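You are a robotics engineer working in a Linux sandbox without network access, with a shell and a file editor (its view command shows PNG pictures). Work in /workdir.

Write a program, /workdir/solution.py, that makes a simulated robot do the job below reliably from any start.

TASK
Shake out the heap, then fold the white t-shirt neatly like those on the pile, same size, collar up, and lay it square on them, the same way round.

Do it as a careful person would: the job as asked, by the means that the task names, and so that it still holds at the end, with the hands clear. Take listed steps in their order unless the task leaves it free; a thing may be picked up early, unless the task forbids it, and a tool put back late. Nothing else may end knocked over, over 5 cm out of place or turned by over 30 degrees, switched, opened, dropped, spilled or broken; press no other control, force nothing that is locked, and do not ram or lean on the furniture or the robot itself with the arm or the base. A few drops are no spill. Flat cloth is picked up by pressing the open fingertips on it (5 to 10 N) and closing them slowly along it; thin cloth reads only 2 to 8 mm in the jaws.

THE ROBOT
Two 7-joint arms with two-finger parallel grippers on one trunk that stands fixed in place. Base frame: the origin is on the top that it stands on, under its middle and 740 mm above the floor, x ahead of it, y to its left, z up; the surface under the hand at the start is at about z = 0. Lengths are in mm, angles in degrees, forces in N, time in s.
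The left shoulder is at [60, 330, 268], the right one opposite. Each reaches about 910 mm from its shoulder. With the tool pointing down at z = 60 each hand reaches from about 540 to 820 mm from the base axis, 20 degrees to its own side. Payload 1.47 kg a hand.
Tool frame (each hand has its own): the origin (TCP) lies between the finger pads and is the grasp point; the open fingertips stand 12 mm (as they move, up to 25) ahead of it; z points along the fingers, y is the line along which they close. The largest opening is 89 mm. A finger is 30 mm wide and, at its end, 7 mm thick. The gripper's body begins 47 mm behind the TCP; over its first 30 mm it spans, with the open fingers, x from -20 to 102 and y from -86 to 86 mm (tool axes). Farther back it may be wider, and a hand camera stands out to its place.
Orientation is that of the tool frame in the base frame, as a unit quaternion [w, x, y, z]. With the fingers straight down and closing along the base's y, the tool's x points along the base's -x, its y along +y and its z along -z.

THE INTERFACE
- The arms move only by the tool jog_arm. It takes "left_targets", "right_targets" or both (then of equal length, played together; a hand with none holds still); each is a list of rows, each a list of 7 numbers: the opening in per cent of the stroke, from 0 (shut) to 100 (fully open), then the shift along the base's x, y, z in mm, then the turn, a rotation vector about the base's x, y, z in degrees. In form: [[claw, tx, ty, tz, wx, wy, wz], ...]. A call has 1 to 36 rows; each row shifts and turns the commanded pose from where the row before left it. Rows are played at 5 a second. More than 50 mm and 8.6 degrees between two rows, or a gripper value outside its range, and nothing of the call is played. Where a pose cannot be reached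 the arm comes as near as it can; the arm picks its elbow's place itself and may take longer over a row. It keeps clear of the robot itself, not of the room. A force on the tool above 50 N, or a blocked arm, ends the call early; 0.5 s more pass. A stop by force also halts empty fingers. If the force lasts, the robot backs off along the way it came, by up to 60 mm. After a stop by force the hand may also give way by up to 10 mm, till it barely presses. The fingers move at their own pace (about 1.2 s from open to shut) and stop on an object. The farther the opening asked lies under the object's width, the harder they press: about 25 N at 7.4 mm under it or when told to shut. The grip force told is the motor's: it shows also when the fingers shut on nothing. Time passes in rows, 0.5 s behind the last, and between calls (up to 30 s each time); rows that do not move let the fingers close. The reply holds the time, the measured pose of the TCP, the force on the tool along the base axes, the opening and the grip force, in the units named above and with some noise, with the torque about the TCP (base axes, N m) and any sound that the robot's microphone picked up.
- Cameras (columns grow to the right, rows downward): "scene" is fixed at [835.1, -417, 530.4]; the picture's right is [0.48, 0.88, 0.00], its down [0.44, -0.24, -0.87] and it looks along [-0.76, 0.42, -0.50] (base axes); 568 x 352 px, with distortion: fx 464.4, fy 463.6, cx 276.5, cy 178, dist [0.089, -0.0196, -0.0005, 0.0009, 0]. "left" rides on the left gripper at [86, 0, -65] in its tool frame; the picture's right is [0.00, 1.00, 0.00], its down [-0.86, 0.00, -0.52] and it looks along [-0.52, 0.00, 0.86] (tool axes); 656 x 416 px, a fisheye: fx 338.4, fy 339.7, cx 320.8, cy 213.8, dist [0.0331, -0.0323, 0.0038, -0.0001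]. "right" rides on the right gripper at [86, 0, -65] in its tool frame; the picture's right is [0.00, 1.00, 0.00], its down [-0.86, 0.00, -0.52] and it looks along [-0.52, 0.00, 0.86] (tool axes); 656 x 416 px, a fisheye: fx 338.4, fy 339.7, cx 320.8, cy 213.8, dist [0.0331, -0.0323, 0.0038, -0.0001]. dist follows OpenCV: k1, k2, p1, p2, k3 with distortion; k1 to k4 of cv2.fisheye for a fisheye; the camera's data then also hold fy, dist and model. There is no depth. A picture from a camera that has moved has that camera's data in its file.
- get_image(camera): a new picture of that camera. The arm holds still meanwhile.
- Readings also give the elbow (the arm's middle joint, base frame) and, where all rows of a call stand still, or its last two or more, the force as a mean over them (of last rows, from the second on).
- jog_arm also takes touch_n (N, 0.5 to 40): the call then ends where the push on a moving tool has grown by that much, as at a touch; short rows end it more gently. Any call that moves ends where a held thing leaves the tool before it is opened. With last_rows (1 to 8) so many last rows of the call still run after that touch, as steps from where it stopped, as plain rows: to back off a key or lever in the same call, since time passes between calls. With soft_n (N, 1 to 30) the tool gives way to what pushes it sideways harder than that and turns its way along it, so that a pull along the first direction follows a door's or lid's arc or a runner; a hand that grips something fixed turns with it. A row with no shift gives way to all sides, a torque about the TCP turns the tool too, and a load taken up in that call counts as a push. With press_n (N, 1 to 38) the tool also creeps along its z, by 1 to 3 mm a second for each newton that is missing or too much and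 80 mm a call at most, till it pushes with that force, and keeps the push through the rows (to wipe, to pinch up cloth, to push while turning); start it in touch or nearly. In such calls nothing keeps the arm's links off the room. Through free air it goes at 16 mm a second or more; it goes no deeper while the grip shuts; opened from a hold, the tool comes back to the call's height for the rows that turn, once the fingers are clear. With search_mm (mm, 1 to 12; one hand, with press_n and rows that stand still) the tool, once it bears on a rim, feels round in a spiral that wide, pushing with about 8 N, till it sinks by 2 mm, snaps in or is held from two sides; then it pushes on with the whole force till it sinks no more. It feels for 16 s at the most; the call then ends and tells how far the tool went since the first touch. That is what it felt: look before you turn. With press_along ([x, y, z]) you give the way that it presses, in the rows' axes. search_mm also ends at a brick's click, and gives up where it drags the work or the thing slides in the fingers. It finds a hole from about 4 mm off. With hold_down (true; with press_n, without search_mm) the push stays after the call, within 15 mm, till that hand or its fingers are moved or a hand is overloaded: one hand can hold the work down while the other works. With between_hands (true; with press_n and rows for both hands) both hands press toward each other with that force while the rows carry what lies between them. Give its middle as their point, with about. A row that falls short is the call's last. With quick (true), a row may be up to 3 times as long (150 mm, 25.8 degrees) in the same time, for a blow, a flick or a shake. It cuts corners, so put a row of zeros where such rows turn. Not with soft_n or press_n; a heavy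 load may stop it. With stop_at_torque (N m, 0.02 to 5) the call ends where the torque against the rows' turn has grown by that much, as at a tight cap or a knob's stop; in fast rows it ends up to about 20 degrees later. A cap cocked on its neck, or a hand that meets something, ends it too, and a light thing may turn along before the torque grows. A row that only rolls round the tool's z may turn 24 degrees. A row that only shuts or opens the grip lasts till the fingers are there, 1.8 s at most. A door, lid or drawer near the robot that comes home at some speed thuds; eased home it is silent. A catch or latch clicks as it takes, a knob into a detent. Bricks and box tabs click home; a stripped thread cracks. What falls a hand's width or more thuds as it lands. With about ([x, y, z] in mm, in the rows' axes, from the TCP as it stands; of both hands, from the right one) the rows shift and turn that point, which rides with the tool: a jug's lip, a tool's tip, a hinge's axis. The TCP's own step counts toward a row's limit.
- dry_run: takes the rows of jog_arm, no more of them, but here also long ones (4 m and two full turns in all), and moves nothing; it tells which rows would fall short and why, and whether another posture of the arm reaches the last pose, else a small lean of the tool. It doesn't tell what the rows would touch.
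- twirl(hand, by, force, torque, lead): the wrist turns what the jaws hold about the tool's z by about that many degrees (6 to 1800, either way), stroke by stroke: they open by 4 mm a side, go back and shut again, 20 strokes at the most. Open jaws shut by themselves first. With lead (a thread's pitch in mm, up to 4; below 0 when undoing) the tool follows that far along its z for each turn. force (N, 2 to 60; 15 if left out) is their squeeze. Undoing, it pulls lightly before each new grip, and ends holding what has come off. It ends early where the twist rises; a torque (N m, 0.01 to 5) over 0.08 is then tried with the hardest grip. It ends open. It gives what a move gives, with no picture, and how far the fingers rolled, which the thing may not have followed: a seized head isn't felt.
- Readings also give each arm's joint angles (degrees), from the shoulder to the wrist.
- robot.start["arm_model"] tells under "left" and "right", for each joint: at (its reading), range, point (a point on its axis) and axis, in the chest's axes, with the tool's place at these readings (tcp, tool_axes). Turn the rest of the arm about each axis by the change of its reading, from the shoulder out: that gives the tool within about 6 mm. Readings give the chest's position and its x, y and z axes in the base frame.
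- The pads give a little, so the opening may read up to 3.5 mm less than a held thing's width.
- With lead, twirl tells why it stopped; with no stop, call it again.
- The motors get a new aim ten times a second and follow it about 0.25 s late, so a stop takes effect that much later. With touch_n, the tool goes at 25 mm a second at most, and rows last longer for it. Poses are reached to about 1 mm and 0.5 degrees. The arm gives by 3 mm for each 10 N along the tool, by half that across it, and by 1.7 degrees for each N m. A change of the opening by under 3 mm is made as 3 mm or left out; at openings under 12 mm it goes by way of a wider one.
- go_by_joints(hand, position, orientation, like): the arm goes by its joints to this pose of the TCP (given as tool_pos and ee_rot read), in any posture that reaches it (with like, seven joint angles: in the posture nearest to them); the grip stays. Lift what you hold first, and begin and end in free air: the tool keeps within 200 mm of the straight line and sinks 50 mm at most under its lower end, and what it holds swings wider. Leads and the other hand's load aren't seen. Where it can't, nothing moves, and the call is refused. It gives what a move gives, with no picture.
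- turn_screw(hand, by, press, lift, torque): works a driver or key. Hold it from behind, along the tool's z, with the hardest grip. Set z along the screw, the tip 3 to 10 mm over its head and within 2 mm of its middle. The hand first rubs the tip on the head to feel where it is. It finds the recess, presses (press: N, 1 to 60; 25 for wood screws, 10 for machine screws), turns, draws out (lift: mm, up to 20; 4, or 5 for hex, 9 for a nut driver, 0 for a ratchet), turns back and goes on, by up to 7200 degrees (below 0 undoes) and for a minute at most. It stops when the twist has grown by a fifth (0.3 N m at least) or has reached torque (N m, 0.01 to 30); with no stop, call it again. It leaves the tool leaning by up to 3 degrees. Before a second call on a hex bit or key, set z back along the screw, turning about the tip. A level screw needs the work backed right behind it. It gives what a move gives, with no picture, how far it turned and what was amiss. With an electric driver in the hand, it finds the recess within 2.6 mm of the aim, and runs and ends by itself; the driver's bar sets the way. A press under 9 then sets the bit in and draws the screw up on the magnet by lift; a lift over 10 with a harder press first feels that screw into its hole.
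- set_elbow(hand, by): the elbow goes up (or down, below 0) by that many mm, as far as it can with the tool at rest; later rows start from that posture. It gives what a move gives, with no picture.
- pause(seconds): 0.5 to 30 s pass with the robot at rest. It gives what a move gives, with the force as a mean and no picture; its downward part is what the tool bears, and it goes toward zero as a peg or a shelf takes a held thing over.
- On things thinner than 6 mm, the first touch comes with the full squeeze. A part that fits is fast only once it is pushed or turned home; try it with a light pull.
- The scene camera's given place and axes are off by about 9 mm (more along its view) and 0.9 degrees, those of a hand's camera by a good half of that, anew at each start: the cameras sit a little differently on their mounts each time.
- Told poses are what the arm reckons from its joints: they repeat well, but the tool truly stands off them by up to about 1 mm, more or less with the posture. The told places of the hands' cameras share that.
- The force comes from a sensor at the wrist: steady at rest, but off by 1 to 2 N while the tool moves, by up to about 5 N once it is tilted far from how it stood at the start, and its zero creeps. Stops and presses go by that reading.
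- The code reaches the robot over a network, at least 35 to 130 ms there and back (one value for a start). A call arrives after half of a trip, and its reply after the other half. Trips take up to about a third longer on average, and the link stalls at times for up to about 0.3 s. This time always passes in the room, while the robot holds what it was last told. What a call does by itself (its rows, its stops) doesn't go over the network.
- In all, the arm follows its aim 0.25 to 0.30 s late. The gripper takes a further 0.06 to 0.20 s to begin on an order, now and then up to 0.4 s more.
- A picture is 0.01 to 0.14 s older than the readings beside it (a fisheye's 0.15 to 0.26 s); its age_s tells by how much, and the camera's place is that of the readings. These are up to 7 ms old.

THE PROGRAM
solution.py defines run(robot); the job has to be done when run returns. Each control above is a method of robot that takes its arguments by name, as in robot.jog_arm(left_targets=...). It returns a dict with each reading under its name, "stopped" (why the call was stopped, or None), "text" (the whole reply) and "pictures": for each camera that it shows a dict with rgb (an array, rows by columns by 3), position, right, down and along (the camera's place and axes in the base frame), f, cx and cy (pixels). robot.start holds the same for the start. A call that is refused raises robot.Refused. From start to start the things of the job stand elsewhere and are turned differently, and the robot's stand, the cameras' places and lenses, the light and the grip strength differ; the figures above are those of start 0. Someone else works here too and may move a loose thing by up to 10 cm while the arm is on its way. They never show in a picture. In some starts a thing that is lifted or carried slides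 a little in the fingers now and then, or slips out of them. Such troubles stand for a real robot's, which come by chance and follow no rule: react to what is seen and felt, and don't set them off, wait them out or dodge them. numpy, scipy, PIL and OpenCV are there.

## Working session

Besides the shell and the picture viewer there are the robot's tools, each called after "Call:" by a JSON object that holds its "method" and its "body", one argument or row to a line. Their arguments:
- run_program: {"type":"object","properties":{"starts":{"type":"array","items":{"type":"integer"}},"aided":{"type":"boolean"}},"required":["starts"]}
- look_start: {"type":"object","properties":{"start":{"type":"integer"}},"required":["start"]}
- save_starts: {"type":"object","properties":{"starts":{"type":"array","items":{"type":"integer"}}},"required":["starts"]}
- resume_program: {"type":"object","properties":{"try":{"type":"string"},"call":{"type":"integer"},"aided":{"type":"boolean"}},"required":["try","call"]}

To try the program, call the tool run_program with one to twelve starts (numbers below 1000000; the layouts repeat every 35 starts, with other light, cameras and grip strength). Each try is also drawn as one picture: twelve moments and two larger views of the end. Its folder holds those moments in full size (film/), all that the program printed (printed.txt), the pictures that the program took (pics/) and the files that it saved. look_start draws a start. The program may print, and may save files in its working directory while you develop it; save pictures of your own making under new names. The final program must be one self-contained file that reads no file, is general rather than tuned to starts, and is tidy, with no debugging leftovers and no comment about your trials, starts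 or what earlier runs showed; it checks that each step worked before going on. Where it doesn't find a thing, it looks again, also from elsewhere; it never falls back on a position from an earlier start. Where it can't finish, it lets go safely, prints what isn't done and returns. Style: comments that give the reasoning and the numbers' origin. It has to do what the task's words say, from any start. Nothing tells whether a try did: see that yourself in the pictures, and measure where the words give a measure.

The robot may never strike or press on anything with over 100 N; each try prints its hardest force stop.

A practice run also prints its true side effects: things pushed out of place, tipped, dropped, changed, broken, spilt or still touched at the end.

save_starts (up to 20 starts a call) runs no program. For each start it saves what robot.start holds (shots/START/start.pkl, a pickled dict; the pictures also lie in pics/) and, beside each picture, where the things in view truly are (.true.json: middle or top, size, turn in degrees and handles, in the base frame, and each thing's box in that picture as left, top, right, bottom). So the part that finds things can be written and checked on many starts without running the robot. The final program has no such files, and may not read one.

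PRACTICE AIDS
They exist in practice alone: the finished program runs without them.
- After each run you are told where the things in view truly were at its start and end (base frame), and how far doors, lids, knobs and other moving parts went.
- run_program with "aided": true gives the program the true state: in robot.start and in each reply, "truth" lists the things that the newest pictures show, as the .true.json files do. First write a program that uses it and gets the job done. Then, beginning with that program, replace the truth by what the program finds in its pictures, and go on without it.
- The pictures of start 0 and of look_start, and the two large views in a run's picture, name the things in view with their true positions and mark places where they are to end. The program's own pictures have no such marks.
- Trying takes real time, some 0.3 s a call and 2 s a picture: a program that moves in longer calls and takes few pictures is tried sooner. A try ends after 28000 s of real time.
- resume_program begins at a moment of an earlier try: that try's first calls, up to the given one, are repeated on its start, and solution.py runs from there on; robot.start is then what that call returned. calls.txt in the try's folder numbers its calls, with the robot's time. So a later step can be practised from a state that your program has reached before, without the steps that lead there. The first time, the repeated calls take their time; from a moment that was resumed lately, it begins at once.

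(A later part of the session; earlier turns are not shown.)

```bash
cd /workdir; cat src/45_*.py
```

```text
# ---------------------------------------------------------------- planning
FINGER = 25.0           # the shut fingertips stand this far under the TCP
PINCH_HEIGHT = 42.0     # of the TCP over flat cloth, before it feels down to it
HOVER = 130.0           # of the TCP while an empty hand passes over cloth
SAFE_GAP = 5.0          # the balls are fuller than the links, so a small gap between them will do
LEAST_GAP = -3.0        # and where there is no other way, they may overlap by this much
AMPLE_GAP = 25.0        # more room than this is not sought
# The tilts that a hand may have while it pinches, and afterwards.
TILTS = [(0, 0), *((side * first, side * later) for side in (1, -1) for first, later in ((14, 14), (14, 28), (28, 28)))]

# A place to pinch: the direction along which the jaws close, the height of what the cloth
# lies on, by how many degrees the closing direction may be off, and by how many the hand
# leans so that the finger on that side is the lower one.
Spot = namedtuple("Spot", "point closing ground skews dip", defaults=(0.0, (0, -25, 25), 0))
# `over` and `start` hold a pose for each hand: before it goes down to the cloth, and after.
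# `swing` is the number of stops, from the fifth on, that have to be played in one row each.
Plan = namedtuple("Plan", "worth over start stops swing", defaults=(0,))


def rests(hand, room):
    """High poses out of the other arm's way, on several headings from the shoulder."""
    side = np.sign(SHOULDER[hand][1])
    poses = np.array([[*(SHOULDER[hand][:2] + 320 * way(side * a)), 520, 180 + side * a, *(5 * way(side * a))]
                      for a in (0, -15, 20, 45, -35, 70)])
    return poses[room_for(hand, poses, room)[0] > SAFE_GAP]


def detours(hand, begin, goal, room):
    """Poses by way of which a hand may go: on the straight line, and above or inward of its ends."""
    poses = [*np.linspace(begin, goal, 4)[1:3]]
    for pose in (begin, goal):
        poses += [[*pose[:2], max(pose[2], 330), *pose[3:]],
                  [*(pose[:2] + [400, 0]) / 2, max(pose[2], 200), pose[3], 0, 0]]
    poses = eased(hand, poses, room)
    return poses[room_for(hand, poses, room)[0] > 0]


def route(chains, angles, begin, goal, room, refused):
    """Moves by the joints, [(hand, pose)], that take the hands in turn from their poses to their
    goals, if need be by way of detours and rests. An A* search; gives None without a way."""
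    poses = {hand: [begin[hand], goal[hand], *rests(hand, room), *detours(hand, begin[hand], goal[hand], room)]
             for hand in HANDS}
    places = {hand: [angles[hand]] + [chains[hand].angles_for(pose) for pose in poses[hand][1:]] for hand in HANDS}
    there = {hand: np.abs(goal[hand] - begin[hand]).max() < 3 for hand in HANDS}

    def seconds(hand, a, b):
        return 0 if a == b or there[hand] and (a, b) == (0, 1) else 1 + np.abs(places[hand][a] - places[hand][b]).max() / 50

    @cache
    def swept(hand, a, b):
        track, posture = chains[hand].sweep(places[hand][a], places[hand][b])
        gaps, balls = room_for(hand, track, room, posture)
        # go_by_joints would seek another way if this one strayed 200 mm or sank by 50.
        strays = norm(track[:, :3] - np.linspace(track[0, :3], track[-1, :3], len(track)))
        lowest = min(track[0, 2], track[-1, 2])
        return np.minimum.reduce([gaps, 190 - strays, track[:, 2] - max(lowest - 45, min(lowest, HOVER) - 20)]), balls

    queue, seen = [(0, 0, (0, 0), ())], set()
    while queue:
        _, cost, state, moves = heappop(queue)
        if not any(seconds(hand, k, 1) for hand, k in zip(HANDS, state)):
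            return [(hand, poses[hand][k]) for hand, k in moves]
        if state not in seen:
            seen.add(state)
            for side, hand in enumerate(HANDS):
                standing = swept(OTHER[hand], state[1 - side], state[1 - side])[1][:1]
                for k in range(1, len(poses[hand])):
                    gaps, balls = swept(hand, state[side], k)
                    gaps = np.minimum(gaps, between(balls, standing))
                    lack = min(AMPLE_GAP, gaps[0], gaps[-1] if k == 1 else np.inf) - gaps.min()
                    ends = np.append(poses[hand][state[side]], poses[hand][k])
                    if gaps.min() > min(0, gaps[0]) - 12 and all(norm(ends - other) > 10 for other in refused):
                        after = (k, state[1]) if side == 0 else (state[0], k)
                        spent = cost + seconds(hand, state[side], k) + (max(lack, 0) / 8) ** 2
                        left = sum(seconds(other, j, 1) for other, j in zip(HANDS, after))
                        heappush(queue, (spent + left, spent, after, (*moves, (hand, k))))
    return None


def ways_for(hand, spot, path, aside, room, tilts, skews):
    """The ways in which a hand can pinch a spot and follow a path: costs and stops for each.

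    A hand may tilt about its line of closing, since both fingertips then still touch. A path's
    rows are poses, with the yaw counted from the pinch's, and the share of tilt and dip that stays."""
    options = np.reshape([(skew, *tilt, yaw) for skew in skews for tilt in tilts
                          for yaw in yaws_for(hand, spot.point, spot.closing + skew)], (-1, 4))
    rows = np.array([[*(spot.point + aside), spot.ground + HOVER, 0, 0, 0, 1],
                     [*spot.point, spot.ground + PINCH_HEIGHT, 0, 0, 0, 1], *path], float)
    skew, first, later, yaw = options.T[..., None]
    tilt, closing = np.where(np.arange(len(rows)) < 2, first, later), spot.closing + skew + rows[:, 3]
    stops = np.repeat(rows[None, :, :6], len(options), 0)
    stops[..., 3] += yaw
    stops[..., 4:] += rows[:, 6:] * (tilt[..., None] * way(closing + 90) - spot.dip * way(closing))
    costs = np.abs(options - [0, 0, 0, 180 + heading(hand, spot.point)]) @ [0.3, 0, 0.4, 0.02]
    costs += np.maximum(np.abs(first[:, 0]) - 14, 0)        # more tilted, only a corner of each finger takes cloth
    clear = room_for(hand, stops[:, 1], room)[0] > LEAST_GAP
    wanted, costs = stops[clear], costs[clear]
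    stops = eased(hand, wanted, room)
    stops[:, 1] = wanted[:, 1]
    # Any other lean twists the cloth in the fingers.
    costs += 0.15 * norm(stops - wanted).max(1) + 0.3 * np.maximum(norm(stops[..., 4:]).max(1) - 35, 0)
    for pose in room.shunned:
        costs += 20 * (norm(stops - pose).min(1) < 20)
    return costs, stops


def plan_for(tasks, room):
    """The best plan for {hand: (spot, path)}, or None. A hand without a task gets out of the way."""
    count = 2 + len(next(iter(tasks.values()))[1])
    rows = np.linspace(0, count - 1, 4 * count - 3)
    blend = np.maximum(0, 1 - np.abs(rows[:, None] - np.arange(count)))     # from stops to rows
    best = None
    for plain in (True, False):         # upright hands first; most often they will do
        ways = []
        for hand in HANDS:
            if hand in tasks:
                spot, path = tasks[hand]
                # go_by_joints does not take the hands as near to each other as rows do.
                aside = spot.point - np.mean([other.point for other, _ in tasks.values()], 0)
                aside = 15 * unit(aside) * (norm(aside) < 120)
                costs, stops = ways_for(hand, spot, path, aside, room, *((TILTS[:1], (0,)) if plain else (TILTS, spot.skews)))
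            else:
                stops = np.repeat(rests(hand, room)[:, None], count, 1)
                costs = 0.1 * np.arange(len(stops))
            gaps, balls = room_for(hand, blend @ stops, room)
            gaps = gaps.min(1) if hand in tasks else np.full(len(stops), AMPLE_GAP)
            clear = gaps > LEAST_GAP
            ways.append((costs[clear], stops[clear], gaps[clear], balls[clear].astype(np.float32)))
            if not clear.any():
                break
        else:
            costs, stops, gaps, balls = zip(*ways)
            gap = np.minimum(between(balls[0][:, None], balls[1][None]).min(-1) - 4, np.minimum.outer(*gaps))
            worth = np.interp(gap, [LEAST_GAP, SAFE_GAP, AMPLE_GAP], [-20, SAFE_GAP, AMPLE_GAP], -np.inf) - np.add.outer(*costs)
            chosen = np.unravel_index(worth.argmax(), worth.shape)
            if worth[chosen] > (best.worth if best else -np.inf):
                poses = {hand: options[k] for hand, options, k in zip(HANDS, stops, chosen)}
                best = Plan(worth[chosen], {hand: poses[hand][0] for hand in HANDS},
                            {hand: poses[hand][1] for hand in tasks},
                            [{hand: poses[hand][k] for hand in tasks} for k in range(2, count)])
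        if best and best.worth > 10:
            break
    return best


def best_of(plans):
    return max((plan for plan in plans if plan), key=lambda plan: plan.worth, default=None)


def costing(plan, cost):
    return plan and plan._replace(worth=plan.worth - cost)


def best_laying(frames, planner, count=6):
    """Weighs room for the cloth against room for the arms; gives (plan, frame) or None."""
    tried = ((spare, planner(frame), frame) for spare, frame in frames)
    found = list(islice((item for item in tried if item[1]), count))
    return max(found, key=lambda item: 0.5 * min(item[0], 25) + item[1].worth)[1:] if found else None


def oblong(half_width, near, far):
    return [(half_width, -near), (half_width, -far), (-half_width, -far), (-half_width, -near)]


def layings(pinched, lying, hanging, room):
    """Where cloth may be laid, the roomiest first: [(room in mm, frame)].

    A frame's origin is where the hands end and its v the way they drag. In it are given the
    points to be pinched next, the cloth's outline, and where it hangs before it touches."""
    origins = GRID[::8, ::8][room.workable[::8, ::8] > -10]
    # Points so close together that no corner of the pile fits between them.
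    lying = [*np.concatenate([np.linspace(a, b, int(norm(b - a) / 50) + 1, endpoint=False)
                              for a, b in zip(np.array(lying), np.roll(lying, 1, 0))]), np.mean(lying, 0)]
    found = []
    for angle in range(0, 360, 10):
        turned = Frame([0, 0], angle)
        spare = np.min([weight * sample(layer, origins[:, None] + turned.at(*np.transpose(points))).min(1)
                        for layer, points, weight in ((room.workable, pinched, 1), (room.free, lying, 1),
                                                      (room.airy, hanging, 2))], 0)
        chosen = []
        for k in np.argsort(-spare)[:150]:
            if spare[k] > -25 and len(chosen) < 6 and all(norm(origins[k] - origins[j]) > 30 for j in chosen):
                chosen.append(k)
        found += [(spare[k], Frame(origins[k], angle)) for k in chosen]
    return sorted(found, key=lambda item: -item[0])


def descent(hang, run_up=50.0):
    """(v, height) of the hands that lay hanging cloth down, ending at v = 0.

    Going forward as far as down lays the cloth without slack. The start is flatter, so that
    the lower end is already dragged as it touches and cannot tuck under."""
    top = hang + FINGER
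    return [(-hang - run_up, top + 10 + run_up / 2), (-hang + 60, top - 45), (-0.45 * hang, 0.47 * hang + FINGER),
            (-45, 65), (0, FINGER + 6)]


HEM_SPAN = 2 * HALF_BODY - 32       # between the hands, when they hold the hem's corners
HEM_OUT = 24.0  # the hem comes to lie this far beyond where the hands end
LIFTED = 3      # so many stops of a laying bring the cloth to where it hangs ready


def lifting(begin, frame, hang, ground=0.0):
    """(point, share of the turn, height) of the stops that lift cloth from a ground this high
    and lay it along a frame."""
    (first, top), *down = descent(hang)
    ready = frame.at(0, first)
    return [(begin, 0, ground + 150), ((begin + ready) / 2, 0.5, max(0.8 * top, min(top, 330))), (ready, 1, top),
            *((frame.at(0, v), 1, height) for v, height in down)]


def two_handed(spots, frame, side, stages, room):
    """Takes two spots, the left hand's first, and ends with that hand on this side of the frame.

    The hands turn with the line between them, so nothing twists. A stage is (that line's middle,
    share of the turn, height, its length, how far the hands lean ahead, share of their tilt)."""
    # The arms cannot cross, so the line from the right hand to the left one stays within
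    # 125 degrees of +y.
    before, after = (wrap(angle - 90) for angle in (angle_of(spots[0].point - spots[1].point), frame.angle + 90 * side))
    if max(abs(before), abs(after)) > 125:
        return None
    turn = after - before
    return plan_for({hand: (spot, [[*(middle + half * span * way(90 + before + share * turn)), height, share * turn,
                                    *(-lean * frame.along), tilt] for middle, share, height, span, lean, tilt in stages])
                     for hand, spot, half in zip(HANDS, spots, (0.5, -0.5))}, room)


def laying_plan(spots, span, hang, frame, room, sides=(1, -1)):
    """Lifts the cloth by two spots, stretches it to a span and lays it along a frame."""
    left, right = (spot.point for spot in spots)
    stages = lifting((left + right) / 2, frame, hang)
    stages = [(middle, share, height, apart, 0, 1 - share)
              for part, apart in ((stages[:LIFTED], min(norm(left - right), span)), (stages[LIFTED - 1:], span))
              for middle, share, height in part]
    return best_of(two_handed(spots, frame, side, stages, room) for side in sides)


def dragging_plan(hand, spot, hang, frame, room):
    """Lifts the cloth by one spot and draws it out along the frame, the pinched tip ahead."""
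    stages = lifting(spot.point, frame, hang, spot.ground)
    turn = wrap(frame.angle - spot.closing, 180)
    return plan_for({hand: (spot, [[*point, height, share * turn, 0, 0, 1 - share]
                                   for point, share, height in stages])}, room)


def turning_plan(spots, landings, room, lean=20):
    """Two hands turn an edge over, in an arc about the line midway to where it lands."""
    paths = []
    for spot, landing in zip(spots, landings):
        move = landing - spot.point
        paths.append([[*(spot.point + share * move), FINGER + 8 + rise * norm(move) / 2, 0,
                       *(-tilt * lean * unit(move)), 1]
                      for share, rise, tilt in ((0.03, 0.2, 0), (0.2, 0.6, 0), (0.5, 0.8, 0.3),
                                                (0.8, 0.5, 0.7), (1, 0.06, 1))])
    return best_of(plan_for(dict(zip(hands, zip(spots, paths))), room) for hands in (HANDS, HANDS[::-1]))


def flap_plan(shirt, side, places, folds, room):
    """Folds one side in. `places` are the (|u|, v) to pinch, `folds` the |u| of the fold there."""
    return turning_plan([Spot(shirt.at(side * u, v), shirt.angle + 90) for u, v in places],
                        [shirt.at(side * (2 * fold - u), v) for (u, v), fold in zip(places, folds)], room)


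def halving_plan(shirt, places, reach, room):
    """Folds the hem's half over. `places` are the (u, v) to pinch; they land at `reach` - v, and a
    little farther apart, so that the hem does not sag."""
    return turning_plan([Spot(shirt.at(u, v), shirt.angle + 180, 0, (0, -20, 20), 10) for u, v in places],
                        [shirt.at(u + 4 * np.sign(u), reach - v) for u, v in places], room)


def ease_of_folding(shirt, room):
    """The worth of the hardest of the steps that follow, for a shirt that lies in this frame."""
    def plans():
        yield halving_plan(shirt, [(-83, 7), (83, 7)], SHIRT_LENGTH + OVERSHOOT, room)
        for side in (1, -1):
            yield flap_plan(shirt, side, [(200, 360), (HALF_BODY - 8, 20)], (107, 116), room)
        yield best_rolling(Packet(Frame(shirt.at(0, 360), shirt.angle), length=246, reach=260), room)

    worths = [plan.worth for plan in takewhile(bool, plans())]
    return min(worths) if len(worths) == 4 else -np.inf


def folding_places(room):
    """Where the shirt can be laid out by its hem and then be folded, the best first:
    [(worth, frame of that laying, the sides of it on which the left hand can be)]."""
    places = []
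    pinched = [(side * u, -v) for side in (1, -1) for u, v in ((HALF_BODY - 8, 20), (200, 360))]
    for spare, frame in layings(np.add(pinched, [0, HEM_OUT]), SHIRT * [1, -1] + [0, HEM_OUT], curtain(SHIRT_LENGTH), room):
        if sum(frame.angle == other.angle for _, other, _ in places) < 2 and len(places) < 24:
            corners = hem_at(frame)
            sides = [side for side in (1, -1)
                     if laying_plan(corners[::side], HEM_SPAN, SHIRT_LENGTH, frame, room, [side])]
            ease = ease_of_folding(Frame(frame.at(0, HEM_OUT), frame.angle + 180), room) if sides else -np.inf
            if ease > -np.inf:
                # The hem may come to lie 15 mm farther out, and have to be taken up again there.
                cramped = not hand_orders(hem_at(frame, HEM_OUT + 15), room)
                places.append((ease + 0.4 * min(spare, 25) - 20 * cramped, frame, sides))
    return sorted(places, key=lambda place: -place[0])


def hem_at(frame, out=HEM_OUT / 2):
    """The spots at the hem's corners, once the hem is laid in this frame."""
    return [Spot(frame.at(side * HEM_SPAN / 2, out), frame.angle) for side in (1, -1)]


def curtain(hang):
    """Where the shirt hangs between two hands before it is laid."""
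    return [(u, descent(hang)[0][0]) for u in np.linspace(-170, 170, 5)]


def hand_orders(spots, room):
    """The orders (left, right) in which the two hands can take two spots."""
    return [pair for pair in (spots, spots[::-1])
            if plan_for({hand: (spot, []) for hand, spot in zip(HANDS, pair)}, room)]


def same_face_side(pair, body):
    """The side of a laying's frame on which the left hand keeps the same face up.

    `body` is the direction in which the cloth now extends from the pair of spots."""
    return int(np.sign(wrap(body - angle_of(pair[0].point - pair[1].point))))


def hem_laying(spots, body, turn_over, places, room):
    """The best (plan, frame, whether it turns the shirt over) that lays the shirt out for folding.

    `turn_over` is true, false, or None if it may be either."""
    found = []
    pairs = hand_orders(spots, room)
    for worth, frame, sides in places:
        for pair, side in product(pairs, sides):
            turns = side != same_face_side(pair, body)
            plan = turn_over in (None, turns) and laying_plan(pair, HEM_SPAN, SHIRT_LENGTH, frame, room, [side])
            if plan:
                found.append((worth + 0.3 * plan.worth, (plan, frame, turns)))
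        if len(found) > 2:
            break
    return max(found, key=lambda item: item[0])[1] if found else None


def hem_shifting(spots, body, turn_over, places, room):
    """Like hem_laying, but a laying of the lower part only, from which hem_laying can go on.

    As the arms cannot cross, turning the shirt over mostly needs the hands to swap corners."""
    hang = 280      # enough for the hem to be recognized again
    pairs = hand_orders(spots, room)
    frames = layings([(-160, 0), (160, 0)], oblong(170, 100, 220), curtain(hang), room)
    for _, frame in sorted(frames, key=lambda item: abs(wrap(item[1].angle - 90, 180)) + 0.2 * abs(item[1].origin[1])
                           - min(item[0], 30))[:60]:
        for pair, side in product(pairs, (1, -1)):
            plan = laying_plan(pair, HEM_SPAN, hang, frame, room, [side])
            turns = side != same_face_side(pair, body)
            left_to_turn = None if turn_over is None else turn_over != turns
            if plan and hem_laying(hem_at(frame), frame.angle + 180, left_to_turn, places, room):
                return plan, frame, turns
    return None


# The shirt once it is folded: its frame (at its middle, v toward the collar), its size, the v of
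# the inner fingers that take its open end, and how wide (mm) the jaws are open for that. The
# sizes given here serve for plans made ahead.
Packet = namedtuple("Packet", "frame width length reach holds gape", defaults=(206.0, 236.0, 250.0, (62.0, 62.0), 60.0))
OVERSHOOT = 12.0     # the hem is laid this far beyond the collar; rolling over takes it back
GRIP_IN = 18.0      # from a side of the folded shirt to the middle of the fingers at its corner
# Hanging, the folded shirt curves so that its fold lands 40 mm beyond the hands. These strokes,
# one a row, match its period of 0.8 s and swing the fold out to 100 mm.
UNSWUNG, SWING = 40, (35, 70, 35, 0)


def corners_of(packet):
    return packet.frame.at(np.array([-1, 1, 1, -1]) * packet.width / 2, np.array([-1, -1, 1, 1]) * packet.length / 2)


def rolling_plan(packet, back, room):
    """Turns the folded shirt over by its fold: drags it back this far, then leads the fold over
    the open end. Gives the plan and the shirt afterwards.

    The open end just brushes the table as it flips. With more of it lying there, that would
    be tucked under; hanging free, the folded-in sides would open."""
    frame, fold = packet.frame, 13 - packet.length / 2
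    spots = [Spot(frame.at(side * (packet.width / 2 - GRIP_IN), fold), frame.angle + 180, 6, (0, -12, 12), 10) for side in (1, -1)]
    high = packet.reach
    arc = [(back - 30, 80, 0), (0, high - 80, 0), (100, high - 30, 5), (170, high - 15, 15), (240, high - 30, 20),
           (high + 120, 90, 25), (high + 170, 41, 25)]
    arc = [(v - back, height, lean) for v, height, lean in arc]
    rolled = Packet(Frame(frame.at(0, fold + arc[-1][0] - 95), frame.angle + 180))
    if sample(room.free, [*corners_of(rolled), *(corners_of(packet)[:2] - back * frame.along)]).min() < 0:
        return None, rolled
    paths = [[[*(spot.point + v * frame.along), height, 0, *(-lean * frame.along), 1] for v, height, lean in arc]
             for spot in spots]
    return best_of(plan_for(dict(zip(hands, zip(spots, paths))), room) for hands in (HANDS, HANDS[::-1])), rolled


def best_rolling(packet, room):
    """The roll that does best, counting the way to the pile from where it ends."""
    plans = []
    for back in (210, 290, 140):
        plan, rolled = rolling_plan(packet, back, room)
        if plan and all(plan.worth > other.worth for other in plans):
            onward = stacking_plan(rolled, room) or staging_plan(rolled, room, 6)[0]
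            plans += [plan._replace(worth=min(plan.worth, onward.worth))] if onward else []
    return best_of(plans)


def carrying_plan(packet, goal, room, onto=0.0, throw=15):
    """Lifts the folded shirt by the corners of its open end and lays it in another frame.

    So both ends of each folded-in side are held, and it hangs as a closed pouch. The outer
    fingers dip to the table, or they would pass over the lowest layers. The hands stay `throw`
    short of where the fold is to lie."""
    frame, half = packet.frame, packet.width / 2 - GRIP_IN
    points = frame.at([half, -half], np.array(packet.holds) + packet.gape / 2)
    ground = PILE_TOP * (sample(room.off_pile, points).min() < 10)
    spots = [Spot(point, frame.angle, ground + 6, (0, -10, 10), 4 if ground else 12) for point in points]
    hang = packet.length / 2 + np.mean(packet.holds)
    span, top = norm(points[0] - points[1]) + 2, hang + 40
    # (distance from the fold, height, lean). Going down, the hands keep the shirt taut, and at
    # last they tip back, so that the collar does not curl under.
    laying = [(throw, top, 0), *((throw + stroke, top, 0) for stroke in SWING if throw > UNSWUNG),
              (max(throw, 0.37 * hang), hang - 40, 0), (max(throw + 30, 0.68 * hang), hang - 70, 0),
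              (hang - 22, 60, -10), (hang - 2, 28, -25), (hang, 8, -30)]
    laying = [(goal.at(0, out - packet.length / 2 - 3), 1, onto + FINGER + height, span, tipped, 1)
              for out, height, tipped in laying]
    begin, high = points.mean(0) - 15 * frame.along, max(ground, onto) + FINGER + top - 20
    # The way bows out round the nearer shoulder; close to that, its elbow would go far back.
    shoulder = SHOULDER[room.pile.hand][:2]
    (near, first), (far, last) = ((norm(end - shoulder), angle_of(end - shoulder)) for end in (begin, laying[0][0]))
    stages = [(shoulder + (near + share * (far - near)) * way(first + share * (last - first)), share, high, span, 0, 1)
              for share in (0, 1 / 3, 2 / 3)] + laying
    askew = Frame(goal.origin, goal.angle + angle_of(points[0] - points[1]) - frame.angle - 90)    # as the corners are
    plan = best_of(two_handed(spots[::side], askew, side, stages, room) for side in (1, -1))
    return plan and plan._replace(swing=len(SWING) + 2 if throw > UNSWUNG else 0)


def stations(room):
    """Where the folded shirt may be put down on its way, about as the pile lies; the best first."""
    outline = corners_of(Packet(Frame([0, -90], 90)))
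    frames = layings(outline[2:], outline, [(0, -200)], room)
    frames.sort(key=lambda item: 0.3 * abs(wrap(item[1].angle - room.pile.frame.angle))
                + 0.05 * abs(item[1].origin[1]) - min(item[0], 50))
    chosen = {}
    for _, frame in frames:     # one for each direction
        chosen.setdefault(frame.angle, Frame(frame.at(0, -90), frame.angle))
    return list(chosen.values())


def landings(room):
    """The best ways to lay the shirt on the pile: [(cost, frame, throw)].

    Where the farther hand barely reaches, the shirt is swung out and laid a little nearer to it."""
    pile, far = room.pile.frame, SHOULDER[OTHER[room.pile.hand]][:2]
    options = [(1.5 * shift + cost, Frame(pile.origin + shift * unit(far - pile.origin), pile.angle), throw)
               for shift, (throw, cost) in product((0, 6, 12), ((15, 0), (38, 4), (65, 10), (90, 16), (110, 26)))]
    # Nearly level, a hand reaches 920 mm at the most.
    options = [(cost, frame, throw) for cost, frame, throw in sorted(options, key=lambda option: option[0])
               if norm(frame.at([-85, 85], throw - 118) - far).min() < 920]
    for start in room.stations[:8]:
        found = []
        for option in options:
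            if all(option[0] < AMPLE_GAP - 20 - worth for worth, _ in found) or len(found) < 3:
                plan = carrying_plan(Packet(start), option[1], room, PILE_TOP + 10, option[2])
                found += [(plan.worth - option[0], option)] if plan else []
        if found:
            return [option for _, option in sorted(found, key=lambda item: -item[0])[:3]]
    return []


def stacking_plan(packet, room):
    return best_of(costing(carrying_plan(packet, frame, room, PILE_TOP + 10, throw), cost - room.landings[0][0])
                   for cost, frame, throw in room.landings)


def staging_plan(packet, room, tries=40):
    """Carries the shirt to a place on the table from which it gets to the pile; that second pinch
    counts as much as no room at all for an arm."""
    for frame in room.stations[:tries]:
        plan = carrying_plan(packet, frame, room)
        onward = plan and stacking_plan(Packet(frame), room)
        if onward:
            return plan._replace(worth=min(plan.worth, onward.worth) - AMPLE_GAP), frame
    return None, None
```

```bash
cd /workdir; sed -n 1,260p src/70_*.py
```

```text
# ---------------------------------------------------------------- the job
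PATIENCE = 1000.0       # s; until then, a result that is not neat is done over
# Ways out for opened hands, as (run, rise). On the second, the rear finger strokes the pinch's pleat flat.
LEAVING, STROKING = ((12, 10), (20, 95)), ((30, 1), (42, 8), (45, 95))


class Job:
    def __init__(self, robot):
        self.arms = Arms(robot)
        self.room = self.eye = None
        self.misses = 0         # pinches in a row that took nothing; the next takes more
        self.mount = {hand: np.zeros(6) for hand in HANDS}

    # ------------------------------------------------------------ looking
    def shot(self, hand):
        return Shot(self.arms.picture(hand), self.arms.poses(), hand, self.mount[hand])

    def pile_in(self, shot):
        return find_pile(Map(shot, PILE_TOP, self.room.table), self.room.table)

    def views(self, *places):
        """Shots from those of the places (arguments of `view`) that the arm can get to."""
        for place in places:
            with suppress(Trouble):
                yield self.view(*place)

    def survey(self):
        """Finds the table, what stands on it and round it, and the true place of one hand's camera."""
        self.arms.take_view_posture()
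        shots = {hand: self.shot(hand) for hand in HANDS}
        self.room = self.arms.room = Room(list(shots.values()))
        pile = self.pile_in(shots["left"]) or self.pile_in(shots["right"])
        for self.eye in HANDS:
            y = SHOULDER[self.eye][1]
            pile = pile or next(filter(None, map(self.pile_in, self.views([[330, y]], [[400, y / 2], 520]))), None)
        if not pile:
            raise GiveUp("the pile is not to be seen")
        self.room.set_pile(pile)
        # The hand nearer to the pile will take the shirt there, and its camera does the looking.
        self.eye = pile.hand
        if not self.calibrate(shots[self.eye]):
            self.calibrate(self.look_at_pile())
        # Leaning back, the camera sees the table's rear edge.
        back = list(islice(self.views([[330, 0], 500, -8], [[360, SHOULDER[self.eye][1] / 3], 500, -8]), 1))
        shot = self.view([300, 0])
        self.room = self.arms.room = Room([shot, *back, shots[self.eye].remounted(self.mount[self.eye])])
        self.room.set_pile(self.pile_in(shot) or pile)

    def hold_eye(self, pose):
        """Takes the eye's hand to a pose and the other arm as far from it as it goes; tells if it can."""
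        pose = eased(self.eye, pose, self.room)
        options = [{self.eye: pose, OTHER[self.eye]: rest} for rest in rests(OTHER[self.eye], self.room)]
        gaps = [clearance({hand: np.array([poses[hand]] * 2) for hand in HANDS}, self.room).min() for poses in options]
        for poses, gap in zip(options, gaps):
            if gap > max(SAFE_GAP, min(max(gaps), AMPLE_GAP) - 5):
                self.arms.travel(poses)
                if self.arms.claw[self.eye] < 100:      # wide open, the fingers hide least
                    self.arms.set_claws([self.eye], 100)
                return True
        return False

    def view(self, point, height=630, lean=25):
        """A shot from over this point; leaning by 31 degrees, the camera would look straight down."""
        if not self.hold_eye([*point, height, 180, lean, 0]):
            raise Trouble("the arms cannot get into place for a look")
        return self.shot(self.eye)

    def calibrate(self, first):
        """Fits the eye's mount to the pile's print, seen in this shot and more; tells if it could."""
        hand, side = self.eye, -np.sign(SHOULDER[self.eye][1])
        ink = (self.pile_in(first) or self.room.pile).ink
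        out = heading(hand, ink)
        sightings = [(first, print_dots(first, ink))]
        # Views near and far, with the hand turned both ways and the print in different parts
        # of the picture: (turn, height, shift toward the middle, shift outward, lean).
        for turn, height, inward, outward, lean in ((90, 400, 240, 0, 25), (90, 150, 120, 0, 0),
                                                    (-45, 150, 0, 0, 0), (-90, 380, 0, 80, 0)):
            point = ink + inward * way(out + 90 * side) + outward * way(out)
            if self.hold_eye([*point, height, heading(hand, point) + 180 + side * turn, *(lean * way(out))]):
                shot = self.shot(hand)
                sightings.append((shot, print_dots(shot, ink)))
        count = max(len(dots) for _, dots in sightings)
        sightings = [(shot, dots) for shot, dots in sightings if len(dots) == count]
        mount = camera_mount(sightings) if count > 1 and len(sightings) > 2 else None
        say('calib', len(sightings), count, FITS and np.round(FITS[-1].x[:7], 1).tolist(), FITS and float(np.abs(FITS[-1].fun).max()))
        if mount is not None:
            self.mount[hand] = mount
        return mount is not None

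    def note_pile(self, shot, least=0.0):
        """Updates the pile's place, if the shot shows it bare and at least this far from the known one."""
        known, pile = self.room.pile, self.pile_in(shot)
        if pile and abs(pile.light - known.light) < 0.12 and abs(pile.width / known.width - 1) < 0.05 \
                and abs(pile.length / known.length - 1) < 0.05:
            moved = norm(pile.corners() - known.corners()).max()
            if moved >= least:
                self.room.set_pile(pile)
            if moved > 20:
                self.room.places = self.room.landings = None

    def look(self, height=6):
        """The shirt as it lies now; if it is not all in view, from other places too."""
        found, points = [], [[300, 0], [330, -200], [330, 200]]
        for count in range(3):
            with suppress(Trouble):
                shot = self.view(points[count])
                self.note_pile(shot, 12)
                cloth = Cloth(Map(shot, height, self.room.table), self.room)
                if len(cloth.hidden) < 20:      # 15 mm of its outline
                    return cloth
                found.append(cloth)
                # Halfway toward what is hidden, then right over it.
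                aims = np.linspace(cloth.middle, cloth.hidden.mean(0), 3) - [40, 0]
                points[count + 1:] = np.clip(aims, [240, -230], [400, 230])[count + 1:]
        if not found:
            raise GiveUp("the white shirt is not to be seen")
        return min(found, key=lambda cloth: len(cloth.hidden))

    def look_at_pile(self):
        return self.view(self.room.pile.frame.origin - [30, 0], 480)

    # ------------------------------------------------------------ handling
    def pinch(self, plan, gape=44, least=1.0):
        """Sets the plan's hands on the cloth, this wide open (mm), and gathers at least so much of it."""
        hands = list(plan.start)
        say('  pinch', float(plan.worth), *[(h[0], np.round(p).astype(int).tolist()) for h, p in plan.start.items()])
        try:
            self.arms.travel(plan.over)
            self.arms.set_claws(hands, min(gape + 8 * self.misses, 84) / STROKE * 100)
            self.arms.move([plan.start])
            press = dict(press_n=7, press_along=[0, 0, -1])
            for _ in range(3):      # each call sinks by some 25 mm
                self.arms.jog({hand: [STILL] * 7 for hand in hands}, **press)
                if all(self.arms.force(hand)[2] > 3 for hand in hands):
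                    break
            for _ in range(3):      # a fold that pops out of the closing jaws ends the call
                with suppress(Slipped):
                    self.arms.set_claws(hands, 0, **press)
                    break
        except Trouble:
            self.room.shunned += plan.start.values()
            raise
        if not all(self.arms.holds(hand, least) for hand in hands):
            self.misses += 1
            self.arms.set_claws(hands, 35)
            self.arms.rise(hands)
            raise Missed("a pinch took no cloth")
        self.misses = 0
        return hands

    def check_hold(self, hands):
        if not all(map(self.arms.holds, hands)):
            raise Slipped("the shirt slipped out of a hand")

    def carry(self, stops, step=46.0):
        try:
            self.arms.move(stops, step)
        except Trouble:
            if all(map(self.arms.holds, stops[-1])):        # not a slip, so the way is at fault
                self.room.shunned += stops[-1].values()
            raise
        self.check_hold(stops[-1])

    def let_go(self, hands, away, way_out):
        """Opens a little and leaves in the direction `away`, off the cloth's edge, by (run, rise)."""
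        self.arms.set_claws(hands, 35)
        poses = self.arms.poses()
        for share in (1, 0.6, 0):       # less far, if something is in the way
            stops = [{hand: poses[hand] + [*(share * run * way(away)), rise, 0, 0, 0] for hand in hands}
                     for run, rise in way_out]
            stops[-1] = {hand: eased(hand, pose, self.room) for hand, pose in stops[-1].items()}
            gaps = clearance(tracks_through(poses, stops), self.room)
            if gaps.min() > min(gaps[0], 0) - 8:
                break
        try:
            self.arms.move(stops)
        except Trouble:                 # the cloth is laid all the same
            self.arms.rise(hands)

    def set_down(self):
        """After a mishap: whatever is still held goes down on the table, and the hands open."""
        holding = [hand for hand in HANDS if self.arms.holds(hand) and self.arms.pose(hand)[2] > HOVER + 20][:1]
        self.arms.set_claws([hand for hand in HANDS if hand not in holding], 50)
        for hand in holding:
            point = GRID.reshape(-1, 2)[self.room.workable.argmax()]
            pose = eased(hand, [*point, HOVER, heading(hand, point) + 180, 0, 0], self.room)
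            with suppress(Trouble):
                self.arms.travel({hand: pose, OTHER[hand]: rests(OTHER[hand], self.room)[0]})
            self.arms.set_claws([hand], 50)
        with suppress(Trouble):
            self.arms.rise(HANDS)

    def insist(self, faults):
        """Starts over for any fault, as long as there is time for that."""
        if faults and self.arms.reading["time"] < PATIENCE:
            raise Trouble(", ".join(faults))

    def shake(self, hands, direction):
        """Quick strokes to and fro, which make folds and sleeves fall out."""
        poses = self.arms.poses()
        stroke = max((np.array([*(length * way(direction)), 0, 0, 0, 0]) for length in (70, -70)),
                     key=lambda shift: min(SAFE_GAP, clearance(
                         tracks_through(poses, [{hand: poses[hand] + shift for hand in hands}]), self.room).min()))
        self.arms.jog({hand: [stroke, STILL, -stroke, STILL] * 2 for hand in hands}, quick=True)
        self.check_hold(hands)

    def stretch(self, hands, longest):
        """Parts the hands until the cloth between them is taut (it gives about 0.1 N a mm)."""
        line = self.arms.pose(hands[0])[:2] - self.arms.pose(hands[1])[:2]
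        span, line = norm(line), unit(line)
        while span < longest - 6:
            pull = (self.arms.force(hands[1]) - self.arms.force(hands[0]))[:2] @ line / 2
            if pull > 1.8:
                return span - 6
            step = min(16 if pull < 0.8 else 8, (longest - span) / 2)
            poses = self.arms.poses()
            self.carry([{hand: eased(hand, poses[hand] + [*(side * step * line), 0, 0, 0, 0], self.room)
                         for hand, side in zip(hands, (1, -1))}])
            span += 2 * step
        return span

    def lay(self, plan, frame):
        """Lifts the shirt, stretches it if two hands hold it, shakes it and lays it down."""
        say('lay to', frame.origin, frame.angle)
        hands = self.pinch(plan)
        self.carry(plan.stops[:LIFTED])
        down = plan.stops[LIFTED:]
        if len(hands) == 2:
            line = down[-1]["left"][:2] - down[-1]["right"][:2]
            short = np.array([*((norm(line) - self.stretch(hands, norm(line))) * unit(line)), 0, 0, 0, 0])
            say('  span', float(norm(line) - norm(short)))
            # The hands share what the cloth is shorter than planned; evenly, if there is room for that.
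            ways = [[{hand: eased(hand, stop[hand] + share * short, self.room) for hand, share in zip(HANDS, (-left, 1 - left))}
                     for stop in down] for left in (0.5, 0.25, 0.75, 0, 1)]
            down = max(ways, key=lambda stops: min(0, clearance(tracks_through(self.arms.poses(), stops), self.room).min()))
        self.shake(hands, frame.angle)
        self.carry(down)
        self.let_go(hands, frame.angle, STROKING)
        return frame

    def handle(self, plan, gape, least=1.0, way_out=LEAVING):
        """Pinches, follows a plan, and leaves in the direction of its last move."""
        if not plan:
            raise Trouble("the arms cannot do the next step where the shirt lies")
        hands = self.pinch(plan, gape, least)
        if plan.swing:
            self.carry(plan.stops[:4], 38)
            self.carry(plan.stops[4:4 + plan.swing], 140)
        self.carry(plan.stops[4 + plan.swing if plan.swing else 0:], 38)
        self.let_go(hands, angle_of(sum(plan.stops[-1][hand] - plan.stops[-3][hand] for hand in hands)), way_out)

    def plan_ahead(self, folding=False):
        """Works out, backward from the pile, where the steps before can take place."""
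        room = self.room
        if not room.landings:
            room.stations = stations(room)
            room.landings = landings(room)
        if folding and room.landings and not room.places:
```

```bash
cd /workdir; sed -n 261,500p src/70_*.py; cat src/80_run.py; cat dev/logp.py
```

```text
            room.places = folding_places(room)
        if not room.landings or folding and not room.places:
            raise GiveUp("there is no room to fold the shirt and take it to the pile")

    # ------------------------------------------------------------ shaking out
    def draw_out(self, spots):
        """Lifts the shirt by one tip, shakes it and draws it out; what hung lowest then trails."""
        hang = 550      # from a hem corner to the far sleeve
        frames = layings([(0, 15), (0, 60 - hang), (0, 10 - hang)], oblong(90, 120, 400),
                         [(-60, -hang - 50), (60, -hang - 50)], self.room)
        for spot in spots:
            hands = [hand for hand in HANDS if plan_for({hand: (spot, [])}, self.room)]
            found = best_laying(frames[:80], lambda frame: best_of(
                dragging_plan(hand, spot, hang, frame, self.room) for hand in hands))
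            if found:
                return self.lay(*found)
        raise GiveUp("no part of the shirt can be reached")

    def spread(self, cloth, tips):
        """Lays the shirt from two of its tips, stretched; gives the frame, or None if it cannot."""
        hang = 370      # under the line between two corners
        spots = [cloth.spot(tip) for tip in tips]
        pairs = hand_orders(spots, self.room)
        for span in (540, 480):     # the diagonal; failing room for that, from sleeve to sleeve
            frames = layings([(span / 2 - 15, 20), (15 - span / 2, 20), (150, 20 - hang), (-150, 20 - hang)],
                             oblong(160, 30, hang), curtain(hang), self.room)
            found = best_laying(frames, lambda frame: best_of(
                laying_plan(pair, span, hang, frame, self.room) for pair in pairs), 12)
            if found:
                return self.lay(*found)
        return None

    def can_fold(self, shirt, laid, layings_made):
        """Whether the shirt lies well enough for what follows, or nearly as well as it can.
        From the third laying on, less and less is asked for."""
        self.plan_ahead(folding=True)
        ease = ease_of_folding(shirt, self.room)
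        say('  ease', float(ease), 'best', float(self.room.places[0][0]))
        if ease > min(self.room.places[0][0] - 20, -30) - 8 * max(layings_made - 2, 0):
            return True
        # The place where it was laid has proved to forgive too little.
        self.room.places = sorted(((worth - 12 * (frame is laid), frame, sides) for worth, frame, sides in self.room.places),
                                  key=lambda place: -place[0])
        return False

    def lay_by_hem(self, cloth, shirt, face_up):
        """Lays the shirt out by its hem, face down if its face is known. Gives the frame, or
        None if it cannot, and whether the face is up afterwards."""
        self.plan_ahead(folding=True)
        spots, places = cloth.hem_spots(shirt), self.room.places
        good = [place for place in places if place[0] > places[0][0] - 15]
        say('hem', shirt.origin, shirt.angle, 'face_up', face_up, 'ink', len(cloth.ink), len(good), len(places))
        for choice, planner in product((good, places[len(good):]), (hem_laying, hem_shifting)):
            found = choice and planner(spots, shirt.angle, face_up, choice, self.room)
            if found:
                plan, frame, turns = found
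                say('  by', planner.__name__, choice is good, 'turns', turns)
                return self.lay(plan, frame), None if face_up is None else face_up != turns
        return None, None

    def shake_out(self):
        """Gets the shirt to lie flat and face down where it can be folded.

        What hangs lowest from one tip is a corner. Stretched between two tips, the shirt shows
        a sleeve, and stretched from that, the other one. Laid from both sleeves, it shows its
        hem, and laid from the hem, it lies flat."""
        laid, face_up, done, self.misses = None, None, [], 0
        while len(done) < 16 and self.misses < 6:
            cloth = self.look()
            shirt, likeness = find_hem(cloth, laid)
            say('state', float(likeness), done)
            if likeness > 0.86 and cloth.longer(shirt) > -40:       # nothing is folded over the print
                face_up = len(cloth.ink) > 40
                if cloth.lies_flat(shirt) and not face_up and self.can_fold(shirt, laid, done.count("hem")):
                    return shirt
            with suppress(Missed):
                step, frame = "hem", None
                if likeness > 0.86 and done[-6:] != ["hem"] * 6 and self.misses < 3:
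                    frame, face_up = self.lay_by_hem(cloth, shirt, face_up)
                if not frame:
                    face_up = None
                    step, frame = self.unfold(cloth, laid, done)
                laid = frame
                done.append(step)
        raise Trouble("the shirt does not come to lie flat")

    def unfold(self, cloth, laid, done):
        """Spreads the shirt or draws it out, as the last laying allows; gives which, and the frame."""
        tips = []
        if laid:
            drawn = done[-1] == "draw"
            tips.append(cloth.farthest(laid.angle + 180) if drawn else cloth.sleeve(laid))
            ends = [cloth.farthest(laid.angle + turn) for turn in ((0,) if drawn else (70, -70))]
            other = max(ends, key=lambda end: norm(end - tips[0]))
            say('  tips', float(norm(tips[0] - other)))
            # Drawn out to less than 400 mm, the shirt still clings together.
            loose = not drawn or norm(tips[0] - other) > 400 or done[-2:] == ["draw"] * 2
            if loose and "draw" in done[-8:] and done[-5:] != ["spread"] * 5 and self.misses < 2:
                frame = self.spread(cloth, [tips[0], other])
                if frame:
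                    return "spread", frame
        spots = cloth.spots_on_pile() + [cloth.spot(tip) for tip in tips + cloth.tips()]
        skipped = self.misses // 2 % len(spots)
        return "draw", self.draw_out(spots[skipped:] + spots[:skipped])

    # ------------------------------------------------------------ folding
    def persist(self, step, shirt, height):
        """Looks and does a step, again if a pinch takes nothing; someone may have moved the shirt."""
        for _ in range(3):
            with suppress(Missed):
                return step(self.look(height), shirt)
        raise Trouble("the fingers get no hold of the shirt")

    def half_width(self):
        """Of the shirt with its sides folded in; the steps that follow widen it a little."""
        return (self.room.pile.width - 6) / 2

    def fold_side(self, cloth, shirt, side, line):
        """Folds in a side with its sleeve, about the line |u| = `line`."""
        u, v = shirt.of(cloth.edge)
        sleeve = np.clip(v[np.argmax(np.where(v > 260, side * u + 0.1 * v, -np.inf))] - 12, 335, 385)
        corner = cloth.ends(shirt, side * (cloth.side(shirt, side, [40]) - 25))[0][0] + 20
        tip, edge = cloth.side(shirt, side, [sleeve, corner]) - [10, 6]
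        say('flap', side, np.array([tip, sleeve, edge, corner]), line)
        # Closing the fingers draws the whole shirt toward them, by 7 mm at the sleeve and 16 at the hem.
        # Where the hands have no room at the very tips, they take the cloth farther in.
        plans = ((flap_plan(shirt, side, [(min(tip, most), sleeve), (edge, corner + up)], line + np.array([7, 16]),
                            self.room), cost) for most, up, cost in ((250, 0, 0), (210, 0, 15), (190, 25, 25)))
        self.handle(best_of(costing(plan, cost) for plan, cost in plans), 44)
        return shirt

    def fold_first_side(self, cloth, shirt):
        hem = cloth.along_sides(shirt, (1, -1), 250)[0]
        return self.fold_side(cloth, Frame(hem.origin, angle_of(cloth.neck(hem) - hem.origin)), 1, self.half_width())

    def fold_second_side(self, cloth, shirt):
        """Parallel to the first; where that is off, width and collar share the error."""
        edge, strays = cloth.along_sides(shirt, (1,), 430)
        shirt = Frame(edge.at(-self.half_width(), 0), edge.angle)
        neck = shirt.of(cloth.neck(shirt))[0]
        say('one flap: stray', float(np.ptp(strays)), 'neck', float(neck), 'other side', cloth.side(shirt, -1, [40, 240]))
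        if np.ptp(strays) > 25 or abs(neck) > 25 or not abs(cloth.side(shirt, -1, [40])[0] - HALF_BODY) < 35:
            raise Trouble("the first side is not folded in straight")
        return self.fold_side(cloth, shirt, -1, self.half_width() - neck / 4)

    def fold_hem(self, cloth, shirt):
        """Turns the hem's half over onto the collar's, which is limp and would not stay smooth."""
        pile = self.room.pile
        shirt, edges = cloth.along_sides(shirt, (1, -1), 430)
        widths, (neck, length) = edges[0] - edges[1], shirt.of(cloth.neck(shirt))
        say('strip', widths[::3], 'neck', float(neck), 'len', float(length))
        if widths.max() > pile.width + 45 or abs(length - SHIRT_LENGTH) > 35:
            raise Trouble("the second side is not folded in")
        if widths.max() > pile.width + 20 or abs(np.median(widths) - pile.width + 7) > 17 or abs(neck) > 20:
            self.insist(["the sides are not folded in evenly"])
        across = edges[:, 0] + [-17, 17]
        places = list(zip(across, cloth.ends(shirt, across)[0] + 17))
        self.handle(halving_plan(shirt, places, length + OVERSHOOT, self.room), 58, 2.95)
        return shirt

    def roll_over(self, cloth, shirt):
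        """Brings front and collar to the top. A pinch that reads under 4 mm has not all layers."""
        folded = Folded(cloth, shirt.angle)
        if abs(folded.length - SHIRT_LENGTH / 2) > 50:
            raise Trouble("the hem is not folded over")
        self.plan_ahead()
        self.handle(best_rolling(folded, self.room), 44, 4, ((12, 6), (25, 8), (28, 95)))
        return Frame(folded.frame.origin, folded.frame.angle + 180)

    # ------------------------------------------------------------ stacking
    def carry_folded(self, plan, folded):
        """A pinch that reads under 6.3 mm mostly has only one half, and the shirt would unfold."""
        self.handle(plan, folded.gape, 6.3 - 0.5 * self.misses, STROKING)

    def stack(self, cloth, shirt):
        """Carries the shirt onto the pile; first to a better place, if the arms need that."""
        for may_stage in (True, True, False):
            folded = Folded(cloth, shirt.angle)
            self.insist(folded.faults(self.room.pile, 6))
            folded.find_holds(5 * self.misses)
            self.note_pile(self.look_at_pile())
            self.plan_ahead()
            direct = stacking_plan(folded, self.room)
            staged, station = staging_plan(folded, self.room) if may_stage else (None, None)
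            plan = best_of([direct, staged])
            say('stack', direct and float(direct.worth), plan and float(plan.worth))
            self.carry_folded(plan, folded)
            if plan is direct:
                return
            cloth, shirt.angle = self.look(16), station.angle

    def square_up(self):
        """Looks at the shirt on the pile and lays it anew if it is off; gives what is still amiss."""
        pile = self.room.pile
        for tries_left in (2, 1, 0):
            shot = self.look_at_pile()
            under, cloth = (Cloth(Map(shot, PILE_TOP + rise, self.room.table), self.room, True) for rise in (0, 14))
            frame = pile_under(under.view, under.mask, pile)
            if frame is not pile.frame:
                say('pile was', pile.frame.origin, pile.frame.angle, 'now', frame.origin, frame.angle)
                pile.frame, self.room.landings = frame, None
                self.room.set_pile(pile)
            folded = Folded(cloth, pile.frame.angle)
            faults, off = folded.faults(pile), folded.off_edges(pile)
            if not tries_left or faults or off < 21:
                break
            self.plan_ahead()
            folded.find_holds(5 * self.misses)
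            plan = stacking_plan(folded, self.room)
            if not plan:
                break
            with suppress(Missed):
                self.carry_folded(plan, folded)
        return faults + ["it does not lie square on the pile"] * int(off > 23)

    def attempt(self):
        """The whole job, from any state of the shirt; gives what is still amiss."""
        shirt = self.shake_out()
        # Each step checks the one before; the outline lies higher with each fold.
        for step, height in ((self.fold_first_side, 6), (self.fold_second_side, 8), (self.fold_hem, 10),
                             (self.roll_over, 16), (self.stack, 16)):
            shirt = self.persist(step, shirt, height)
        faults = self.square_up()
        self.insist(faults)
        return faults


def run(robot):
    job = Job(robot)
    try:
        job.survey()
        for attempts_left in range(9, -1, -1):
            try:
                faults = job.attempt()
                print("Not done well: " + ", ".join(faults) if faults else "The shirt lies folded on the pile.")
                return
            except (Trouble, robot.Refused, ValueError) as trouble:      # ValueError: a fit to an outline failed
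                if not attempts_left or job.arms.reading["time"] > PATIENCE + 300:
                    raise GiveUp(trouble) from None
                print(f"Starting over: {trouble}")
                say('TROUBLE', __import__('traceback').format_exc()[-500:])
                job.set_down()
    except (GiveUp, Trouble, robot.Refused) as reason:
        say('STOP', __import__('traceback').format_exc()[-500:])
        if job.room and job.room.pile:
            with suppress(Trouble, robot.Refused):
                job.set_down()
        print(f"Not done: the shirt is not folded on the pile ({reason}).")


# ---- development only: log of calls with truth
import time as _time, pickle as _pickle
_T0 = _time.time(); _LOG = open('log.txt', 'w'); TRUTH = {}; _N = [0]; _SAVED = []
def _i(v): return str([round(float(x)) for x in np.nan_to_num(np.ravel(v), posinf=9999, neginf=-9999)]).replace(' ', '')
def say(*a): print(*[_i(x) if isinstance(x, np.ndarray) else (round(x, 2) if isinstance(x, float) else x) for x in a], file=_LOG, flush=True)
def _truth(r):
    for t in r.get('truth', []): TRUTH[t['name'].split()[-2] if 'shirt' in t['name'] else t['name']] = t
_call = Arms.call
def _logged(self, control, **k):
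    import inspect
    if not _N[0]: _truth(self.robot.start)
    who = [f.function for f in inspect.stack()[1:7] if f.function not in ('jog', 'move', 'call', 'set_claws', 'picture', 'run', '<module>')][:2]
    try: r = _call(self, control, **k)
    except Exception as e:
        say('REFUSED', control, who, str(e)[:300]); raise
    _N[0] += 1; _truth(r); R = self.reading
    if control == 'get_image':
        W = TRUTH.get('white')
        say(f"{_N[0]} t={R['time']:.0f} pic {k['camera']}", *(['own', _i(W['own_corners'][0]), _i(W['own_corners'][1]), _i(W['own_corners'][2]), _i(W['own_corners'][3]), 'neck', _i(W['neck']), 'top', W['top_z']] if W and 'own_corners' in W else []))
        _SAVED.append(dict(n=_N[0], cam=k['camera'], truth=dict(TRUTH), poses=self.poses()))
        _pickle.dump(_SAVED, open('looks.pkl', 'wb'))
    else:
        say(f"{_N[0]} [{_time.time()-_T0:.0f}] t={R['time']:.0f} {'<'.join(who)}", *[f"{h[0].upper()}{_i(self.pose(h))} w{R[h+'_width']} F{_i(R[h+'_contact_force'])} e{norm(elbow_up(h,self.pose(h)[None])[0][0]-R[h+'_elbow']):.0f}" for h in HANDS], r['stopped'] or '', *[l[:80] for l in r['text'].split('\n') if 'out of reach' in l])
    return r
Arms.call = _logged

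_shot = Job.shot
def _shot2(self, hand):
    s = _shot(self, hand); _SAVED[-1]['mount'] = self.mount[hand].copy(); _pickle.dump(_SAVED, open('looks.pkl', 'wb')); return s
Job.shot = _shot2

_survey = Job.survey
def _survey2(self):
    _survey(self); R = self.room; P = R.pile; G = TRUTH.get('grey')
    _pickle.dump(dict(eye=self.eye, mount=self.mount[self.eye].tolist(), table=np.packbits(R.table).tobytes(), basket=np.packbits(R.off_basket < 0).tobytes(), walls=[(o.tolist(), float(d)) for o, d in R.walls],
        pile=(P.frame.origin.tolist(), P.frame.angle, float(P.width), float(P.length), P.ink.tolist(), float(P.light))), open('room.pkl', 'wb'))
    say('surveyed', P.frame.origin, P.frame.angle, float(P.width), float(P.length), *(['err', P.frame.origin - G['centre'][:2], float(wrap(P.frame.angle - G['yaw'] - 90))] if G else []), 'walls', [(round(float(angle_of(o))), round(d)) for o, d in R.walls])
Job.survey = _survey2
```

```bash
cd /workdir; ls runs | grep 066; d=$(ls -d runs/066_*113); tail -40 $d/log.txt | cut -c1-220
```

```text
066_start113
066_start117
066_start123
066_start125
066_start129
066_start131
066_start132
066_start134
066_start135
066_start137
67 [888] t=134 go_by_joints<travel L[380,330,520,180,5,0] w30.8 F[0,0,0] e1 R[240,230,629,180,34,29] w88.8 F[0,0,0] e1 
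68 t=134 pic right
69 [895] t=137 go_by_joints<travel L[380,330,520,180,5,0] w30.8 F[0,0,0] e1 R[320,115,629,180,15,26] w88.8 F[0,0,0] e1 
70 [902] t=141 go_by_joints<travel L[380,330,520,180,5,0] w30.8 F[0,0,0] e1 R[240,102,630,180,46,50] w88.8 F[0,0,0] e139 
71 t=141 pic right
state 0.95 ['draw', 'spread', 'spread']
hem [455,154] 177.54 face_up None ink 0 16 24
  by hem_laying True turns True
lay to [320,-180] 260.0
  pinch -3.54 ('l', [450, 302, 42, 88, 0, 0]) ('r', [445, 2, 42, 268, 0, 0])
72 [1008] t=172 back_off<travel L[380,330,521,180,5,0] w30.8 F[0,0,0] e1 R[286,75,670,180,46,50] w88.8 F[0,0,0] e148 
73 [1010] t=173 back_off<travel L[380,330,521,180,5,0] w30.8 F[0,0,0] e1 R[309,62,690,180,46,50] w88.8 F[0,0,0] e159 
TROUBLE ~~~~~^^^^^^^^^^^^^^^^^^^^^^^
  File "solution.py", line 1827, in lay_by_hem
    return self.lay(plan, frame), None if face_up is None else face_up != turns
           ~~~~~~~~^^^^^^^^^^^^^
  File "solution.py", line 1736, in lay
    hands = self.pinch(plan)
  File "solution.py", line 1639, in pinch
    self.arms.travel(plan.over)
    ~~~~~~~~~~~~~~~~^^^^^^^^^^^
  File "solution.py", line 1480, in travel
    raise Trouble("no clear way for the arms")
<run_path>.Trouble: no clear way for the arms

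74 [1022] t=179 set_down<_run_code L[380,330,520,180,5,0] w44.8 F[0,0,0] e1 R[309,62,690,180,46,50] w44.5 F[0,0,0] e159 
STOP Traceback (most recent call last):
  File "solution.py", line 2003, in run
    faults = job.attempt()
  File "solution.py", line 1987, in attempt
    shirt = self.shake_out()
  File "solution.py", line 1838, in shake_out
    cloth = self.look()
  File "solution.py", line 2063, in _look2
    return _look(self,*a)
  File "solution.py", line 1627, in look
    raise GiveUp("the white shirt is not to be seen")
<run_path>.GiveUp: the white shirt is not to be seen

75 [1047] t=191 set_down<_run_code L[380,330,520,180,5,0] w44.8 F[0,0,0] e1 R[309,62,690,180,46,50] w44.5 F[0,0,0] e159 
```

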